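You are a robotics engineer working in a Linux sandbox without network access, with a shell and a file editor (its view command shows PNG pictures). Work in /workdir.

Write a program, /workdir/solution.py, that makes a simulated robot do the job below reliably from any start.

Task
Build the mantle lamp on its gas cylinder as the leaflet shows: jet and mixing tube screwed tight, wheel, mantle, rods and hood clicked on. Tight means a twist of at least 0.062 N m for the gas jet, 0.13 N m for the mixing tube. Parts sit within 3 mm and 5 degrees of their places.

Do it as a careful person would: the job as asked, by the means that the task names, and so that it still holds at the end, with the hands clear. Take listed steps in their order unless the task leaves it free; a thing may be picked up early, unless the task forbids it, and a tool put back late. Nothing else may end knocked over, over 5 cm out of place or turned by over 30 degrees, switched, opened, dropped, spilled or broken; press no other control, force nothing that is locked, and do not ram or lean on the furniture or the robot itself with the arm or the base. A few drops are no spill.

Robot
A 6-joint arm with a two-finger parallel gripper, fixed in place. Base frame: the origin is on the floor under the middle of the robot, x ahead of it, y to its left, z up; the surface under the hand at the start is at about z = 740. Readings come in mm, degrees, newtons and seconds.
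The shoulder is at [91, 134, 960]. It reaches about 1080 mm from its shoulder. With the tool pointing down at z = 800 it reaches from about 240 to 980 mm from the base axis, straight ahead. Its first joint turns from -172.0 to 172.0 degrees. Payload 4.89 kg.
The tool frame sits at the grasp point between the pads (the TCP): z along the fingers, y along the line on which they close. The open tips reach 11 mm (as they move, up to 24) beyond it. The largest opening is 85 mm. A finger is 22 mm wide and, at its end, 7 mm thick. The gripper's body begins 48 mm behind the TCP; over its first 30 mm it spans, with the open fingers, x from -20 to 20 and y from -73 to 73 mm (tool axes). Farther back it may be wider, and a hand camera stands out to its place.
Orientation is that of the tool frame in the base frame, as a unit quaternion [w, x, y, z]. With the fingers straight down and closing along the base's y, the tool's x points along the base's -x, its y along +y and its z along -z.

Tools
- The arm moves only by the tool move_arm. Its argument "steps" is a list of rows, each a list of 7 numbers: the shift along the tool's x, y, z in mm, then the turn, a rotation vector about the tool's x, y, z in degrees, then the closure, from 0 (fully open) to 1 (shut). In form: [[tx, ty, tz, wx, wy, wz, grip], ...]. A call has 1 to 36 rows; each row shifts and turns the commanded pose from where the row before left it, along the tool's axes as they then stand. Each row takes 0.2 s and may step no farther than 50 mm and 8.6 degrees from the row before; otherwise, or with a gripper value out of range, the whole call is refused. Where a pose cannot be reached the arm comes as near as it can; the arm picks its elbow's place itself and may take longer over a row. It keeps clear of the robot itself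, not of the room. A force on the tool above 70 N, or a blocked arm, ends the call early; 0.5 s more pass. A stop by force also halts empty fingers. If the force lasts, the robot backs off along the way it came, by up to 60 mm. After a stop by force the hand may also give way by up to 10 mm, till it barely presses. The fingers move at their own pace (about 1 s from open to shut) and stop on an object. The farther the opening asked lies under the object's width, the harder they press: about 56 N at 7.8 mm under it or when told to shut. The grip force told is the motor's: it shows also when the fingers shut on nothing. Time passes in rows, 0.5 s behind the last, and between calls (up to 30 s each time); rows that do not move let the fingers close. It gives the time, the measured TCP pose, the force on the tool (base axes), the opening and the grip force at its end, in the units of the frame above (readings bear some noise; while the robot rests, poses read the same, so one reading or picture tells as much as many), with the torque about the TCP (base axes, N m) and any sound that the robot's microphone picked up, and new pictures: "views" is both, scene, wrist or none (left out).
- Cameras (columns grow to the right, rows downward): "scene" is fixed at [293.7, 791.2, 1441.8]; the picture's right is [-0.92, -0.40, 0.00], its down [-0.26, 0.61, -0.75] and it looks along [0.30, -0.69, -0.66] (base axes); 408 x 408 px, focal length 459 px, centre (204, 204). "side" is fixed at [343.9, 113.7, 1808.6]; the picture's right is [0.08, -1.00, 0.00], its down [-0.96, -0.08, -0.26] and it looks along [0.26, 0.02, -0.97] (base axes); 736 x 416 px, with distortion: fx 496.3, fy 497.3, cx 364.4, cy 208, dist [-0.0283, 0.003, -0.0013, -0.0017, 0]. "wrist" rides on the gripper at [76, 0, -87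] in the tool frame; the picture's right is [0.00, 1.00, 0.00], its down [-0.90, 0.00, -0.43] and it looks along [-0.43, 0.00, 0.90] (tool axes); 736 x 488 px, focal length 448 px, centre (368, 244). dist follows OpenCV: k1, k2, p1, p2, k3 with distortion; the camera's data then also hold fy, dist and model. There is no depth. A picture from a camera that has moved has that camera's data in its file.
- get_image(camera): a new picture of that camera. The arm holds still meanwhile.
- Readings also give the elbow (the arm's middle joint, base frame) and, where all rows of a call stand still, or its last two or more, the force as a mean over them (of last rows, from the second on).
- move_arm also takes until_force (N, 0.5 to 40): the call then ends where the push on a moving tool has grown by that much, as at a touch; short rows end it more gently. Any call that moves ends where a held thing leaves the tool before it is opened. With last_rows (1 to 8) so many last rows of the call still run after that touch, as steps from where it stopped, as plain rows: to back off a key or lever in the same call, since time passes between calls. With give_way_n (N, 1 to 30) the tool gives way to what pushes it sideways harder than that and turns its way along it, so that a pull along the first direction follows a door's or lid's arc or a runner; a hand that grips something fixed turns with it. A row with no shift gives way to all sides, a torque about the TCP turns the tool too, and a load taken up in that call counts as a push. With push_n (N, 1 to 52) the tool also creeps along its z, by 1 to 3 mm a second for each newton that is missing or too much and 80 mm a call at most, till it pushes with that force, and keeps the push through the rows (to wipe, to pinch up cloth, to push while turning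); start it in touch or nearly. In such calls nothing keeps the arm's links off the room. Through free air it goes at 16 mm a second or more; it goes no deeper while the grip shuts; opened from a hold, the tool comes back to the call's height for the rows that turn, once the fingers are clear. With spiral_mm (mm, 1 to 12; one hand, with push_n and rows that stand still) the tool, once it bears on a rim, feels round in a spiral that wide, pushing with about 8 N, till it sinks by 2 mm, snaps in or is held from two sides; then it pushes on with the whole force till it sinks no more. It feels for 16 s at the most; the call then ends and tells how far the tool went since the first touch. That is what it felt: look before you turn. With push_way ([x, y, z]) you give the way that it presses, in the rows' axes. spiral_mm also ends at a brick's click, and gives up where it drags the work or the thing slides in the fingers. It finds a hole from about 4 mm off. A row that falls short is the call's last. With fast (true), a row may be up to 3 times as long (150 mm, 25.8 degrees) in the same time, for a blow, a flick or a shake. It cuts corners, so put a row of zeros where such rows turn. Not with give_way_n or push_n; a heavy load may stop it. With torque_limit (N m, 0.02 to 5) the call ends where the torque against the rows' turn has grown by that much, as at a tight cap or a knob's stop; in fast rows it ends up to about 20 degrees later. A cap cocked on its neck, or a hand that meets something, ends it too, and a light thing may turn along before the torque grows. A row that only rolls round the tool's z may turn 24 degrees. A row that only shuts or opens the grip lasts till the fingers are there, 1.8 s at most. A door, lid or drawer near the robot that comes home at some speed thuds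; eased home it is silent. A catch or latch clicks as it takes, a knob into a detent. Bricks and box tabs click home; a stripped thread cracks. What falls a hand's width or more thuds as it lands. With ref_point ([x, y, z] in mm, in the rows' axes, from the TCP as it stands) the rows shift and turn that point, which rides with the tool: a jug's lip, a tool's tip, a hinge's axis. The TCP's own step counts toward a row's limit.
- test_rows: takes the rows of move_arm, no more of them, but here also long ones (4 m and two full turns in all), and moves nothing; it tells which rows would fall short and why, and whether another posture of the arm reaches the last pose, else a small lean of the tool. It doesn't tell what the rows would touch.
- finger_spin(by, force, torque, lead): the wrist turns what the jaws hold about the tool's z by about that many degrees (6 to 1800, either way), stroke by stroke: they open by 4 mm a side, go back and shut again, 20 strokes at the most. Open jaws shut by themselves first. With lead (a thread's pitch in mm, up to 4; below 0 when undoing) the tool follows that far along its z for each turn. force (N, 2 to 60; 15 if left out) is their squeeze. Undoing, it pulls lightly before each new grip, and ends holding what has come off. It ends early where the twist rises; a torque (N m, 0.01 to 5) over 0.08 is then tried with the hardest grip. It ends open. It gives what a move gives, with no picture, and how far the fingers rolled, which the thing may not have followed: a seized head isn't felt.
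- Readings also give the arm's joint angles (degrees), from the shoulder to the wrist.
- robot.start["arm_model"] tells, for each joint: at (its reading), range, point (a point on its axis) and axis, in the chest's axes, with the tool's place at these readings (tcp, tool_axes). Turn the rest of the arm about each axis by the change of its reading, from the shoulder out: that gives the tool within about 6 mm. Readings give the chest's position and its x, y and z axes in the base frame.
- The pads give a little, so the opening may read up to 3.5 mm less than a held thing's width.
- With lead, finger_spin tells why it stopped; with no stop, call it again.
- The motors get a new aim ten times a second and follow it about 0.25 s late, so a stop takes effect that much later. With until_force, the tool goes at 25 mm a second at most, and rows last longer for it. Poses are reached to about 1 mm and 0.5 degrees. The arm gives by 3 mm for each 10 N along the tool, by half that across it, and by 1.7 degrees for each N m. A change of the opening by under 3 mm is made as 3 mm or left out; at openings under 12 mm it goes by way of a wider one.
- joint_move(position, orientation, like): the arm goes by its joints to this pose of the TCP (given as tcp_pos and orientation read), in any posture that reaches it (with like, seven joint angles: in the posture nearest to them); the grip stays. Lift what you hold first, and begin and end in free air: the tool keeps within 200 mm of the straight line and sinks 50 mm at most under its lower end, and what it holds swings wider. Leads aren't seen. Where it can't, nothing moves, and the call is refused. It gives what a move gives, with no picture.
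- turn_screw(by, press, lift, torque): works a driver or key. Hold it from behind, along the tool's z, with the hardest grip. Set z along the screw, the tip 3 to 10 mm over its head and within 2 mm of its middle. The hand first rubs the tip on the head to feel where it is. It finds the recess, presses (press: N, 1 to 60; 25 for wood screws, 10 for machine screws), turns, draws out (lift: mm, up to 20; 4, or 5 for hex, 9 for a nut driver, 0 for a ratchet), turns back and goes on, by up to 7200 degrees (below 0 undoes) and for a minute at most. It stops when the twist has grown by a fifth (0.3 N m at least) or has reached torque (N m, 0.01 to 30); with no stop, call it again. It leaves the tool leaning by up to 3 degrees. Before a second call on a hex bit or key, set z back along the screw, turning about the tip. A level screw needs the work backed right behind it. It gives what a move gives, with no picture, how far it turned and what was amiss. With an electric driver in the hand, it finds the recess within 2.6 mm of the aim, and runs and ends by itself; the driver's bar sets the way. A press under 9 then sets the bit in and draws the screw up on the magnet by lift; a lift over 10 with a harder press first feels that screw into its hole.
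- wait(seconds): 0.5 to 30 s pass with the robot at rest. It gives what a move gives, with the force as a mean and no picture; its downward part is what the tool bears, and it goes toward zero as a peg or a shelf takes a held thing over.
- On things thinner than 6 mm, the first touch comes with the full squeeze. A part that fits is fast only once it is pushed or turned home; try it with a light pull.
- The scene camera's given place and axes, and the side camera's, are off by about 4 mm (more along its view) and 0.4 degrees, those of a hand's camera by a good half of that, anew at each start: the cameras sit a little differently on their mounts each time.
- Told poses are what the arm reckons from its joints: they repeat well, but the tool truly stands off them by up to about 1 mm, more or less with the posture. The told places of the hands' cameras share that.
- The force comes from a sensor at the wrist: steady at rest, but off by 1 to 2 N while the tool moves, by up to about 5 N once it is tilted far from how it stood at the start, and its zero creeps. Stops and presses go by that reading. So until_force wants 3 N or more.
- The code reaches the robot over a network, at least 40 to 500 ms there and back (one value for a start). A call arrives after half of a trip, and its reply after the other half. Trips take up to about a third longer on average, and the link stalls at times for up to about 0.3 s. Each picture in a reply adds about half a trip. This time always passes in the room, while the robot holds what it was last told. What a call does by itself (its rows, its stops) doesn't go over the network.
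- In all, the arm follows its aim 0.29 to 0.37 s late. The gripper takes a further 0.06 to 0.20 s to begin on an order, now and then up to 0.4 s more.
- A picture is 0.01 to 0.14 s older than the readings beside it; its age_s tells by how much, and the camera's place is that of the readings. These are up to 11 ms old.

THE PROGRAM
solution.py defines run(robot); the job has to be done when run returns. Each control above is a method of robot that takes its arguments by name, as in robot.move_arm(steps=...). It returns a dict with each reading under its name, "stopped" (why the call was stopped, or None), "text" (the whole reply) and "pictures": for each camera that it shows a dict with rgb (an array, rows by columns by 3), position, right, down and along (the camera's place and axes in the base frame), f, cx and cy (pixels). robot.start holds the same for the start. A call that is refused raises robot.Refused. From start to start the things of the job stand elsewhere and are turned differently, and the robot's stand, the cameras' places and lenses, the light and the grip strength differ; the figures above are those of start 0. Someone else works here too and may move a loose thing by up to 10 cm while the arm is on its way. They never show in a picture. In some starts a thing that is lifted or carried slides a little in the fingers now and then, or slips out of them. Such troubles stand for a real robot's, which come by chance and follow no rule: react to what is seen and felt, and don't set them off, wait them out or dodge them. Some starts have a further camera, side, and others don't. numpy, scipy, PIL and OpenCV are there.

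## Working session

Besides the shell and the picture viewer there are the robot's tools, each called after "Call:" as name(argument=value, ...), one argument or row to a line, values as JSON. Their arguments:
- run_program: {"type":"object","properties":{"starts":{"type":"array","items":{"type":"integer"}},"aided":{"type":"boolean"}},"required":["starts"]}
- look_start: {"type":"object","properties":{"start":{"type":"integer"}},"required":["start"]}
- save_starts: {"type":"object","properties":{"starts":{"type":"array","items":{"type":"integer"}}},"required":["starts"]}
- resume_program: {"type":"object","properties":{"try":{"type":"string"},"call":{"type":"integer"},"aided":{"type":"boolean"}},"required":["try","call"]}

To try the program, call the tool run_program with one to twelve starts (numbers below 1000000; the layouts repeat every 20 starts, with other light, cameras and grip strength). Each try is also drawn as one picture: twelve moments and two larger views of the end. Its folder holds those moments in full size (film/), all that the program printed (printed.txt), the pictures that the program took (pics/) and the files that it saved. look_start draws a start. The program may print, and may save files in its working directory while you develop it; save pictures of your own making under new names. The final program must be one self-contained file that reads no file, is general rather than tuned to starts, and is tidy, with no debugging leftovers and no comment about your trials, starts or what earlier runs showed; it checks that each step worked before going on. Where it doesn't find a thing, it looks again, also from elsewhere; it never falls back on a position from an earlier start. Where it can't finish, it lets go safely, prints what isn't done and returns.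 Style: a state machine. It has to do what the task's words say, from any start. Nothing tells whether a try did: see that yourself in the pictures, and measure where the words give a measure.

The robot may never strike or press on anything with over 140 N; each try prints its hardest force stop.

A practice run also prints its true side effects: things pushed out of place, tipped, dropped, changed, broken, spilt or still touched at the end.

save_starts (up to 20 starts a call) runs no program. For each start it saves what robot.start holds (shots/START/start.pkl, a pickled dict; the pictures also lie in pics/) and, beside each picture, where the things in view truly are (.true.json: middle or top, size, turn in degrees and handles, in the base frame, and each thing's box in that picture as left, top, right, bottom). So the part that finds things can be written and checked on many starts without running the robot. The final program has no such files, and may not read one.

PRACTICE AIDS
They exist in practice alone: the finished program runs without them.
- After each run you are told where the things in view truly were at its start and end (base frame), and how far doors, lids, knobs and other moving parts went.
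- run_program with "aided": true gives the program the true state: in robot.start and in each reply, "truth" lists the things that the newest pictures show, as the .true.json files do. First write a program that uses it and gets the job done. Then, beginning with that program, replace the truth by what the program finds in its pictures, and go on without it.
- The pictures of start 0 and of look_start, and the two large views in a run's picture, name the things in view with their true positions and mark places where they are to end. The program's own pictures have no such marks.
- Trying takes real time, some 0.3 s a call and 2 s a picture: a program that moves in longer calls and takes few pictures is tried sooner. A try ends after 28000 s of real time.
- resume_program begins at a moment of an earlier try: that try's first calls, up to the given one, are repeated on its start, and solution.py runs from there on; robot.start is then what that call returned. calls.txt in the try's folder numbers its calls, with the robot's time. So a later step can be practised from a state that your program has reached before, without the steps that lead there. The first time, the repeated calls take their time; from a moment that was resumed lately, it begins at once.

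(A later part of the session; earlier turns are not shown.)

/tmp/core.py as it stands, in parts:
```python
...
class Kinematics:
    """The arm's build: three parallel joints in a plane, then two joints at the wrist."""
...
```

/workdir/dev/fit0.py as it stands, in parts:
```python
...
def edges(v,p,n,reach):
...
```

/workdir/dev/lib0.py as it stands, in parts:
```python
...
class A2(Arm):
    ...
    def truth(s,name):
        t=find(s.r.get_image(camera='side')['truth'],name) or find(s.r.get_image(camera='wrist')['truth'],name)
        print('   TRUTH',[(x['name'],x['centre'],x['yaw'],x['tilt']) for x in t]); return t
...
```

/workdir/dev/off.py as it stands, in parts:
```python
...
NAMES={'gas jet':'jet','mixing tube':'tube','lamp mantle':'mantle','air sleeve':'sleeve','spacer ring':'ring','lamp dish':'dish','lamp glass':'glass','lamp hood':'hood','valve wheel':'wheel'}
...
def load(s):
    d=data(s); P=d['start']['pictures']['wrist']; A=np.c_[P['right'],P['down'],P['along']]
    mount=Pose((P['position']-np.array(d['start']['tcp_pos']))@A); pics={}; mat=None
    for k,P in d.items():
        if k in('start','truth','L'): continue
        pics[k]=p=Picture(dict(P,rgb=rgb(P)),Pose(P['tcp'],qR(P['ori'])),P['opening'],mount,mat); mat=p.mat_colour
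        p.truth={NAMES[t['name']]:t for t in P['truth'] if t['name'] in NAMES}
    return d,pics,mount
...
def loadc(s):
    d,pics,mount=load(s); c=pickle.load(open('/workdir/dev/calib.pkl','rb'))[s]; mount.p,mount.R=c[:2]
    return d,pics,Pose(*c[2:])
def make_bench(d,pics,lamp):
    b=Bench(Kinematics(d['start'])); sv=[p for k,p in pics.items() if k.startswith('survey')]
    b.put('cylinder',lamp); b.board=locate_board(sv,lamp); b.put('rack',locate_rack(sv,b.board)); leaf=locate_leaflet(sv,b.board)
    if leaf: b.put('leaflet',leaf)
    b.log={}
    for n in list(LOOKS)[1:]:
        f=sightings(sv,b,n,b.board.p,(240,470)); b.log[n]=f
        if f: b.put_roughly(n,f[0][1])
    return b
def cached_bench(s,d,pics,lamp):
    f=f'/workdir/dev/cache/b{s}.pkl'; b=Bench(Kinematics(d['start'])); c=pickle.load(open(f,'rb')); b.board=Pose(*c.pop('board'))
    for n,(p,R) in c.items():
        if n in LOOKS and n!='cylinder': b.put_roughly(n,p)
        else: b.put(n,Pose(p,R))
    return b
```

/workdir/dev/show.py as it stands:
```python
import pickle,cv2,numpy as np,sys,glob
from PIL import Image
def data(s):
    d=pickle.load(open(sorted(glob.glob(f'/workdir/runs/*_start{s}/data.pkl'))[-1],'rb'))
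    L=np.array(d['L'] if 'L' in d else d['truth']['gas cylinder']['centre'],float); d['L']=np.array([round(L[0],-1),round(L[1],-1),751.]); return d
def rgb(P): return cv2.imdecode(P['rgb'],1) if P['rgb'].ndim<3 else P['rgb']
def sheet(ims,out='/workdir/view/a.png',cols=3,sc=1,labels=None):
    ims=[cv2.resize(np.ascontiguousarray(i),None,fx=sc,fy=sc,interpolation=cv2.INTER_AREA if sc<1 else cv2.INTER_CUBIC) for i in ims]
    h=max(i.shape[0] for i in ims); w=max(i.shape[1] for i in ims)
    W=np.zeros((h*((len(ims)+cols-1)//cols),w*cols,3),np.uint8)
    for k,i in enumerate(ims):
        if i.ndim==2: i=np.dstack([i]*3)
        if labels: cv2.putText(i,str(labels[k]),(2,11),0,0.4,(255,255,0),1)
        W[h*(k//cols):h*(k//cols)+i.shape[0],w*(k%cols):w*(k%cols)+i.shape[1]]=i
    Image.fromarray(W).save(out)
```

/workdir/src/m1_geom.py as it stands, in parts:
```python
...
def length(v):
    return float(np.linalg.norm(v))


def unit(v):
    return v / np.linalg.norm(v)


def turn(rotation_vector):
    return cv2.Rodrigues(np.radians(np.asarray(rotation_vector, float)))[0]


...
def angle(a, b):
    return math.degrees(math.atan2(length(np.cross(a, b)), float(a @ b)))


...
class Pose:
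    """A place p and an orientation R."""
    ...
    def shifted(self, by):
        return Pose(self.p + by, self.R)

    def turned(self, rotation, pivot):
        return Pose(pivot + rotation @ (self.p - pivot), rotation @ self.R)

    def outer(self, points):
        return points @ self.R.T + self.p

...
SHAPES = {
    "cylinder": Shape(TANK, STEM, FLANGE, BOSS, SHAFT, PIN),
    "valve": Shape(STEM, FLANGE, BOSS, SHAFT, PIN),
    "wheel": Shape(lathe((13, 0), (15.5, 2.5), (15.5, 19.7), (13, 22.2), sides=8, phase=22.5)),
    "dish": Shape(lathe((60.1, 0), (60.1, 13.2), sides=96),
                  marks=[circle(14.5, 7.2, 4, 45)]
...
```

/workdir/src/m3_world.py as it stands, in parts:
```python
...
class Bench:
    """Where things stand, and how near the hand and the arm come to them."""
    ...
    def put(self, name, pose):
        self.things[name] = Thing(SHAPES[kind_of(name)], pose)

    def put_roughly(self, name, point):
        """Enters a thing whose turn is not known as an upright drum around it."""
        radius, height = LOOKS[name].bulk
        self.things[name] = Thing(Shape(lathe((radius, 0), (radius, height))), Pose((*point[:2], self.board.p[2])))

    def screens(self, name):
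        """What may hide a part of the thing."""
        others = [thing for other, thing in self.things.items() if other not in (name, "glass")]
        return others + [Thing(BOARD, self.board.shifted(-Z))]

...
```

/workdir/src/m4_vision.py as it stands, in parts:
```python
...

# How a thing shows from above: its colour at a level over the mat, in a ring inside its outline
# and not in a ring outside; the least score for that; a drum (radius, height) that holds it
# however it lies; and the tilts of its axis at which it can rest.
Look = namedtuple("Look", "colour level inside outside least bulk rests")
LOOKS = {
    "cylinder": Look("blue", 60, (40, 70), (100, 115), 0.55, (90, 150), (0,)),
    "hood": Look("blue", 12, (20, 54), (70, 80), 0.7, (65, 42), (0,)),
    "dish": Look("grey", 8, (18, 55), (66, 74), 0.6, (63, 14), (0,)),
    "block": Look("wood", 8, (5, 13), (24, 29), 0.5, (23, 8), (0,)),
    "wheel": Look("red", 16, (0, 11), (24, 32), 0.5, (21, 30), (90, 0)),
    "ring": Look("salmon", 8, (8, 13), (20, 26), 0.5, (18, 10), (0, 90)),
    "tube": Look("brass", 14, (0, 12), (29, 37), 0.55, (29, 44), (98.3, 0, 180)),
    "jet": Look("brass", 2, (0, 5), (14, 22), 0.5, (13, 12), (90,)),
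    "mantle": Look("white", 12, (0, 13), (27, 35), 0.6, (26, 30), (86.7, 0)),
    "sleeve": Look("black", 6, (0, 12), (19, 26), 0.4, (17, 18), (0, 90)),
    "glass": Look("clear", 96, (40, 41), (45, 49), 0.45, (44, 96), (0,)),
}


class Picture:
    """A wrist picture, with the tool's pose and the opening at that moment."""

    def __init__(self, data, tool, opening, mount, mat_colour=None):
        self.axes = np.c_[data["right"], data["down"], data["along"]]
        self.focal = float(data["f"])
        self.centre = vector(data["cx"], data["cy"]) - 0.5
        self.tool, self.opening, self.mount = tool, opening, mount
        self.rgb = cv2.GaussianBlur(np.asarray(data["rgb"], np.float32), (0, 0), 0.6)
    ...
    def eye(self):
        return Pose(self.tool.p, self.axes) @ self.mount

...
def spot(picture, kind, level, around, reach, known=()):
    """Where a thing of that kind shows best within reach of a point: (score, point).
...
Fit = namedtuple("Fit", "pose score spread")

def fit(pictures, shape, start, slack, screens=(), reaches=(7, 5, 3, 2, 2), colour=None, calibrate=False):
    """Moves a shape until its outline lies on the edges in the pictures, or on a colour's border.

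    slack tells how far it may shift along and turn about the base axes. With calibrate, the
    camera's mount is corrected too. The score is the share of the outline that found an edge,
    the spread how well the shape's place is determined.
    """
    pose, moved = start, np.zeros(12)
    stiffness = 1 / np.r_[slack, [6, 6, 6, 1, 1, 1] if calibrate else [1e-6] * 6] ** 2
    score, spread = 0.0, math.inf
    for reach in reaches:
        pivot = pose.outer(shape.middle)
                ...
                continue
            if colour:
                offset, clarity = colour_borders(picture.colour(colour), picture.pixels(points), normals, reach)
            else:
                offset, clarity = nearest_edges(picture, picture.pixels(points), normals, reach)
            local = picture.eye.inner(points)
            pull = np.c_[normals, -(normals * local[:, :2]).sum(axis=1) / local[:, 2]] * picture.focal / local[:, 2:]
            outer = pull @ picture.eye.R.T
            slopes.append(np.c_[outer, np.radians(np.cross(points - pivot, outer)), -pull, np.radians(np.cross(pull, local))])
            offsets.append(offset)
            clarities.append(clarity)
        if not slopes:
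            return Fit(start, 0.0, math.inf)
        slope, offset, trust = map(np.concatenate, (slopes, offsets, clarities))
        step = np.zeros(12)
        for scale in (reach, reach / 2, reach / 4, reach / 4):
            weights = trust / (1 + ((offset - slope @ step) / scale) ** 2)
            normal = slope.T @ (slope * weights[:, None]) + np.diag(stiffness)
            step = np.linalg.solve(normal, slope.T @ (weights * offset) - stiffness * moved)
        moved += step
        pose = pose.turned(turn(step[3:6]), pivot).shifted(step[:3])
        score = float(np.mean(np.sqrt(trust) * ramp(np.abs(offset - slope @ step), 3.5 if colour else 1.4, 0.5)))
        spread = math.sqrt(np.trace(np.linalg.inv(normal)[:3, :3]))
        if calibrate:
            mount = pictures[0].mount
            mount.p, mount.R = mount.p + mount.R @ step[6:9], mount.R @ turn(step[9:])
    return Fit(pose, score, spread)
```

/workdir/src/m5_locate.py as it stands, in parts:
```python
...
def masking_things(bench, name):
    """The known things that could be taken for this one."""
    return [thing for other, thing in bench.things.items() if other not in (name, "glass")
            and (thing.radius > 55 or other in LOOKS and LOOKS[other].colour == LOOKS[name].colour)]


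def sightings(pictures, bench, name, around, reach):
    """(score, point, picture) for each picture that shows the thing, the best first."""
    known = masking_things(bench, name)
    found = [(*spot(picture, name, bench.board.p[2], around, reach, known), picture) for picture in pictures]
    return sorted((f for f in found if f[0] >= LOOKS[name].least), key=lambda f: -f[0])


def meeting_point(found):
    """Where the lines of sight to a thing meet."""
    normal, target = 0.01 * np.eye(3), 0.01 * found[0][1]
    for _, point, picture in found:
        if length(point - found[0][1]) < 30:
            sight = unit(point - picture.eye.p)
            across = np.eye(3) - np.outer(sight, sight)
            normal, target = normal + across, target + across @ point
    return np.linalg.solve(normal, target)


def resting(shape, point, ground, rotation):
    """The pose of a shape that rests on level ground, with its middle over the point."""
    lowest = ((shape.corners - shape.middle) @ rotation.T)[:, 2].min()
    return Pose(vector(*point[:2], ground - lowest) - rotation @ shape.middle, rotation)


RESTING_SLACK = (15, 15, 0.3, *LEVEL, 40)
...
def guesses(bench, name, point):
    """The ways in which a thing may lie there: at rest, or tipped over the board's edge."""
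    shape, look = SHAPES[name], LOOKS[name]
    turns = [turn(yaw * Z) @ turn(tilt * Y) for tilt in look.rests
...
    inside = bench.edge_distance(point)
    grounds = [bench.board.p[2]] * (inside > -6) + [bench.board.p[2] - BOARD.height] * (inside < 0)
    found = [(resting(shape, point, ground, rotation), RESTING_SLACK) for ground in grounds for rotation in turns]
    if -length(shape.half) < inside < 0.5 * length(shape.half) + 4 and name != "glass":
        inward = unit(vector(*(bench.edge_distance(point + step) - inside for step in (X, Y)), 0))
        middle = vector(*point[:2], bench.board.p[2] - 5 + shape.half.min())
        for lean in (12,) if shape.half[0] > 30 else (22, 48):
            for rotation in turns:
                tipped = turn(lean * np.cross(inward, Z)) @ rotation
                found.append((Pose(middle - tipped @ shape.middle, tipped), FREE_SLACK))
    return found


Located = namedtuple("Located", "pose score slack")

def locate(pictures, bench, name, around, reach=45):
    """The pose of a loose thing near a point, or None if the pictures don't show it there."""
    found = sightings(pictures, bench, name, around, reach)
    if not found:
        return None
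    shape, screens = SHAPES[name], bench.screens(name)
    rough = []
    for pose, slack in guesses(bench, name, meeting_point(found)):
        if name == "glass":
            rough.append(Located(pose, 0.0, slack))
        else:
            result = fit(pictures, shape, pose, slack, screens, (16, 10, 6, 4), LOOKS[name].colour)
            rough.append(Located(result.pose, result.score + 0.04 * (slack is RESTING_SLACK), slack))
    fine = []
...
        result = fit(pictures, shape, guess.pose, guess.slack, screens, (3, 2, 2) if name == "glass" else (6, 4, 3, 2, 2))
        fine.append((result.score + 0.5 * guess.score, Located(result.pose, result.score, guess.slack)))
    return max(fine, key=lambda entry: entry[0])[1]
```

```bash
cd /workdir && python3 - <<'EOF'
p='src/m4_vision.py'; s=open(p).read()
s=s.replace('''def fit(pictures, shape, start, slack, screens=(), reaches=(7, 5, 3, 2, 2), colour=None, calibrate=False):''',
'''def fit(pictures, shape, start, slack, screens=(), reaches=(7, 5, 3, 2, 2), colour=None, axes=np.eye(3), calibrate=False):''')
s=s.replace("slack tells how far it may shift along and turn about the base axes.","slack tells how far it may shift along and turn about the axes.")
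s=s.replace('''slopes.append(np.c_[outer, np.radians(np.cross(points - pivot, outer)), -pull, np.radians(np.cross(pull, local))])''',
'''slopes.append(np.c_[outer @ axes, np.radians(np.cross(points - pivot, outer)) @ axes,
                                -pull, np.radians(np.cross(pull, local))])''')
s=s.replace("pose = pose.turned(turn(step[3:6]), pivot).shifted(step[:3])","pose = pose.turned(turn(axes @ step[3:6]), pivot).shifted(axes @ step[:3])")
open(p,'w').write(s)
p='src/m5_locate.py'; s=open(p).read()
s=s.replace('''for yaw in (range(0, 90, 10) if name == "dish" else range(0, 360, 30) if tilt % 180 else (0,))]''','''for yaw in (range(0, 360, 30) if tilt % 180 else (0,))]''')
s=s.replace('''    fine = []
    for guess in sorted(rough, key=lambda guess: -guess.score)[:10]:
        result = fit(pictures, shape, guess.pose, guess.slack, screens, (3, 2, 2) if name == "glass" else (6, 4, 3, 2, 2))
        fine.append((result.score + 0.5 * guess.score, Located(result.pose, result.score, guess.slack)))
''','''    fine = []
    for guess in sorted(rough, key=lambda guess: -guess.score)[:8]:
        for yaw in range(0, 90, 6) if name == "dish" else (0,):
            pose = guess.pose @ Pose(R=turn(yaw * Z))
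            result = fit(pictures, shape, pose, guess.slack, screens, (3, 2, 2) if name == "glass" else (6, 4, 3, 2, 2))
            fine.append((result.score + 0.5 * guess.score, Located(result.pose, result.score, guess.slack)))
''')
open(p,'w').write(s)
EOF
cd dev; python3 v5.py dish | awk '{print $1,$3,$(NF-2),$(NF-1),$NF}' | tr '\n' ';'
cat > v8.py <<'EOF'
from off import *
st={}
for s in range(20):
    d,pics,lamp=loadc(s); b=cached_bench(s,d,pics,lamp); sv=[p for k,p in pics.items() if k.startswith('survey')]
    for n in ['wheel','dish','ring','jet','tube','sleeve','mantle','glass','hood','block']:
        t=time.time(); f=sightings(sv,b,n,b.board.p,(240,470)); seen=[]
        for sc,pt,pic in f:
            if any(length(pt-q)<30 for q in seen): continue
            seen.append(pt); ps=[p for _,q,p in f if length(q-pt)<30]
            r=locate(ps,b,n,pt,20)
            tr=np.array(pic.truth[n]['centre']) if n in pic.truth else (d['L']+(-140,-135,4) if n=='block' else np.array([v for kk,v in d['truth'].items() if NAMES.get(kk)==n][0]['centre']))
            true=length((pt-tr)[:2])<25
            st.setdefault((n,true),[]).append((r.score if r else 0,length((r.pose.outer(SHAPES[n].middle)-tr)[:2]) if r else 99,len(ps),time.time()-t,s))
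for k,v in st.items():
    v=np.array(v); print(k,len(v),'score',np.sort(v[:,0])[[0,min(1,len(v)-1),-1]],'err',np.sort(v[:,1])[-3:] if k[1] else '',v[v[:,1].argmax(),4],'t',v[:,3].max().round(1))
EOF
python3 v8.py
```

```text
('wheel', True) 20 score [0.71 0.79 0.98] err [1.12 1.42 1.47] 19.0 t 0.7
('dish', True) 20 score [0.72 0.73 0.82] err [1.13 1.13 1.41] 0.0 t 1.6
('ring', True) 20 score [0.76 0.79 0.97] err [1.08 1.28 1.43] 19.0 t 0.6
('jet', True) 20 score [0.68 0.71 0.96] err [3.81 4.06 5.51] 2.0 t 0.6
('tube', True) 20 score [0.7  0.74 0.97] err [1.38 1.46 1.54] 12.0 t 0.8
('sleeve', True) 20 score [0.66 0.67 0.98] err [1.27 1.27 1.48] 19.0 t 0.6
('sleeve', False) 27 score [0.16 0.21 0.75] err  10.0 t 0.8
('mantle', True) 20 score [0.76 0.76 0.98] err [1.48 1.54 1.84] 10.0 t 0.8
('mantle', False) 25 score [0.   0.25 0.48] err  18.0 t 1.1
('glass', True) 20 score [0.75 0.78 0.97] err [1.16 1.23 1.25] 19.0 t 0.5
('hood', True) 20 score [0.83 0.95 1.  ] err [1.28 1.56 1.65] 19.0 t 0.3
('block', True) 20 score [0.69 0.74 1.  ] err [1.31 1.39 2.78] 2.0 t 0.4
('block', False) 25 score [0.39 0.42 0.73] err  13.0 t 0.5awk: cmd. line:1: (FILENAME=- FNR=1) fatal: attempt to access field -1
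```

```bash
cd /workdir && python3 - <<'EOF'
p='src/m4_vision.py'; s=open(p).read()
a=s.index("# How a thing shows from above"); b=s.index("class Picture:")
s=s[:a]+'''# How a thing shows from above: its colour at a level over the mat, in a ring inside its outline
# and not in a ring outside; the least score for that; and the tilts of its axis at which it rests.
Look = namedtuple("Look", "colour level inside outside least rests")
LOOKS = {
    "cylinder": Look("blue", 60, (40, 70), (100, 115), 0.55, (0,)),
    "hood": Look("blue", 12, (20, 54), (70, 80), 0.7, (0,)),
    "dish": Look("grey", 8, (18, 55), (66, 74), 0.6, (0,)),
    "block": Look("wood", 8, (5, 13), (24, 29), 0.8, (0,)),
    "wheel": Look("red", 16, (0, 11), (24, 32), 0.5, (90, 0)),
    "ring": Look("salmon", 8, (8, 13), (20, 26), 0.5, (0, 90)),
    "tube": Look("brass", 14, (0, 12), (29, 37), 0.55, (98.3, 0, 180)),
    "jet": Look("brass", 2, (0, 5), (14, 22), 0.5, (90,)),
    "mantle": Look("white", 12, (0, 13), (27, 35), 0.6, (86.7, 0)),
    "sleeve": Look("black", 6, (0, 12), (19, 26), 0.45, (0, 90)),
    "glass": Look("clear", 96, (40, 41), (45, 49), 0.25, (0,)),
}


'''+s[b:]
open(p,'w').write(s)

p='src/m5_locate.py'; s=open(p).read()
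a=s.index("def sightings("); b=s.index("def resting(")
s=s[:a]+'''def sightings(pictures, bench, name, around, reach):
    """The places where the thing may be, the likeliest first; each as (score, point, picture) per picture."""
    known = masking_things(bench, name)
    found = [(*spot(picture, name, bench.board.p[2], around, reach, known), picture) for picture in pictures]
    found = sorted((f for f in found if f[0] >= LOOKS[name].least), key=lambda f: -f[0])
    places = []
    while found:
        places.append([f for f in found if length(f[1] - found[0][1]) < 30])
        found = [f for f in found if length(f[1] - found[0][1]) >= 30]
    return places


def meeting_point(place):
    """Where the lines of sight to a thing meet."""
    normal, target = 0.01 * np.eye(3), 0.01 * place[0][1]
    for _, point, picture in place:
        sight = unit(point - picture.eye.p)
        across = np.eye(3) - np.outer(sight, sight)
        normal, target = normal + across, target + across @ point
    return np.linalg.solve(normal, target)


'''+s[b:]
a=s.index("Located = namedtuple")
s=s[:a]+'''GOOD_FIT = 0.55


def best_fit(pictures, bench, name, candidates):
    """Fits each guess to the thing's colour, then the best of them to its edges."""
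    shape, screens = SHAPES[name], bench.screens(name)
    rough = []
    for pose, slack in candidates:
        found = Fit(pose, 0.0, 0.0)
        if name != "glass":
            found = fit(pictures, shape, pose, slack, screens, (16, 10, 6, 4), LOOKS[name].colour)
        rough.append((found.score + 0.06 * (slack is RESTING_SLACK), found.pose, slack))
    fine = []
    for merit, pose, slack in sorted(rough, key=lambda entry: -entry[0])[:8]:
        for yaw in range(0, 90, 6) if name == "dish" else (0,):
            found = fit(pictures, shape, pose @ Pose(R=turn(yaw * Z)), slack, screens, (6, 4, 3, 2, 2))
            fine.append((found.score + 0.5 * merit, found))
    return max(fine, key=lambda entry: entry[0])[1]


def locate(pictures, bench, name, around, reach):
    """The pose of a loose thing within reach of a point, or None if the pictures don't show it."""
    results = []
    for place in sightings(pictures, bench, name, around, reach)[:3]:
        found = best_fit([f[2] for f in place], bench, name, guesses(bench, name, meeting_point(place)))
        if found.score >= GOOD_FIT:
            results.append((found.score + place[0][0], found.pose))
    return max(results, key=lambda entry: entry[0])[1] if results else None


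def rack_holes(rack):
    return [rack @ Pose((0, y, 0)) for y in (-60, -20, 20, 60)]
'''
open(p,'w').write(s)

p='src/m3_world.py'; s=open(p).read()
a=s.index("    def put_roughly("); b=s.index("    def screens(")
s=s[:a]+s[b:]
open(p,'w').write(s)
EOF
cd dev && python3 - <<'EOF'
s=open('off.py').read()
a=s.index("    b.log={}"); 
s=s[:a]+'''    for n in list(LOOKS)[1:]:
        f=locate(sv,b,n,b.board.p,(240,470))
        if f: b.put(n,f)
    for k,h in enumerate(rack_holes(b.things['rack'].pose)): b.put(f'rod {k}',h)
    return b
def cached_bench(s,d,pics,lamp):
    f=f'/workdir/dev/cache/b{s}.pkl'; b=Bench(Kinematics(d['start'])); c=pickle.load(open(f,'rb')); b.board=Pose(*c.pop('board'))
    for n,(p,R) in c.items(): b.put(n,Pose(p,R))
    return b
'''
open('off.py','w').write(s)
EOF
cat > v2.py <<'EOF'
from off import *
for s in range(20):
    d,pics,lamp=loadc(s); t=time.time(); b=make_bench(d,pics,lamp); msg=''; sv=[p for k,p in pics.items() if k.startswith('survey')]
    for n in list(LOOKS)[1:]:
        if n not in b.things: msg+=' NONE '+n; continue
        trs=[np.array(p.truth[n]['centre']) for p in sv if n in p.truth] or [d['L']+(-140,-135,0)]
        e=min(length((b.things[n].middle-tr)[:2]) for tr in trs)
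        if e>2.5: msg+=f' BAD {n} {e:.1f}'
    pickle.dump(dict({n:(t.pose.p,t.pose.R) for n,t in b.things.items()},board=(b.board.p,b.board.R)),open(f'cache/b{s}.pkl','wb'))
    rods=[pics[k] for k in ('rack0','rack1') if k in pics]; r=''
    for k in range(4):
        f=fit(rods,SHAPES['rod'],b.things[f'rod {k}'].pose,(3,3,.3,3,3,1e-3),b.screens(f'rod {k}'),(5,4,3,2,2)); r+=f' {f.score:.2f} {(f.pose.outer(Z*80)-d["L"]-(-125,180+40*k,80))[:2]} {angle(f.pose.axis,Z):.1f}'
    print(s,round(time.time()-t,1),msg,r)
EOF
python3 v2.py
```

```text
0 6.4   0.92 [-1.27  1.15] 0.5 0.83 [-1.34  1.16] 0.5 0.79 [-1.46  1.01] 0.4 0.88 [-1.52  0.95] 0.4
1 5.9   0.88 [-0.18 -0.15] 0.1 0.91 [-0.16 -0.2 ] 0.2 0.92 [-0.16 -0.17] 0.2 0.93 [-0.2  -0.17] 0.2
2 5.4  BAD block 2.8 BAD jet 5.8  0.92 [-0.    0.14] 0.5 0.87 [0.08 0.03] 0.8 0.77 [ 0.17 -0.04] 0.6 0.87 [ 0.25 -0.  ] 0.3
3 5.8   0.85 [-0.86 -0.34] 0.8 0.81 [-0.49 -0.56] 0.9 0.71 [-0.09 -0.63] 0.3 0.78 [ 0.12 -0.46] 0.4
4 5.7   0.86 [ 0.91 -0.5 ] 0.4 0.85 [ 1.03 -0.49] 0.4 0.74 [ 1.07 -0.57] 0.5 0.87 [ 1.22 -0.41] 0.3
5 5.8  BAD jet 4.1  0.89 [0.01 0.47] 0.2 0.89 [-0.12  0.46] 0.2 0.88 [-0.33  0.39] 0.4 0.94 [-0.48  0.27] 0.3
6 4.4   0.86 [0.01 0.33] 0.5 0.82 [0.12 0.29] 0.5 0.75 [0.26 0.3 ] 0.4 0.88 [0.33 0.36] 0.3
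7 5.6   0.88 [0.21 0.66] 0.3 0.90 [0.05 0.75] 0.3 0.82 [-0.11  0.77] 0.4 0.93 [-0.27  0.72] 0.4
8 5.0  BAD block 2.6  0.91 [-0.32 -0.65] 0.5 0.86 [-0.16 -0.64] 0.5 0.76 [-0.05 -0.54] 0.6 0.87 [ 0.22 -0.7 ] 0.1
9 5.6   0.92 [-0.53 -0.01] 0.4 0.89 [-0.42  0.03] 0.4 0.89 [-0.34 -0.01] 0.4 0.93 [-0.24 -0.04] 0.4
10 6.2   0.92 [-0.96 -0.41] 0.1 0.91 [-0.82 -0.47] 0.1 0.88 [-0.72 -0.51] 0.1 0.94 [-0.6  -0.55] 0.1
11 5.9   0.89 [0.19 0.35] 0.4 0.88 [0.16 0.47] 0.3 0.78 [-0.03  0.53] 0.5 0.88 [-0.05  0.49] 0.2
12 5.6   0.90 [-0.65 -0.3 ] 0.5 0.88 [-0.44 -0.35] 0.7 0.74 [-0.12 -0.4 ] 0.3 0.90 [-0.   -0.39] 0.2
13 6.4   0.93 [0.01 0.11] 0.4 0.89 [-0.02  0.14] 0.3 0.85 [-0.05  0.06] 0.3 0.90 [-0.05  0.05] 0.2
14 5.4   0.92 [ 0.07 -0.48] 0.2 0.89 [ 0.12 -0.53] 0.3 0.80 [ 0.15 -0.5 ] 0.3 0.90 [ 0.25 -0.45] 0.2
15 5.2  BAD jet 3.2  0.90 [-0.94  0.06] 0.5 0.88 [-0.77 -0.01] 0.8 0.78 [-0.59 -0.05] 0.4 0.88 [-0.4  0.1] 0.3
16 5.4   0.94 [-0.34 -0.15] 0.4 0.92 [-0.23 -0.15] 0.5 0.85 [-0.23 -0.19] 0.3 0.91 [-0.15 -0.16] 0.2
17 5.9   0.91 [-0.13  0.06] 0.7 0.86 [-0.04  0.02] 0.4 0.72 [0.06 0.  ] 0.4 0.86 [0.11 0.01] 0.3
18 6.3   0.87 [-0.4  -0.22] 0.5 0.87 [-0.22 -0.23] 0.3 0.80 [-0.12 -0.24] 0.3 0.90 [-0.04 -0.18] 0.3
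19 6.5   0.88 [0.46 1.32] 0.4 0.87 [0.41 1.39] 0.4 0.83 [0.16 1.3 ] 0.6 0.92 [0.15 1.37] 0.2
```

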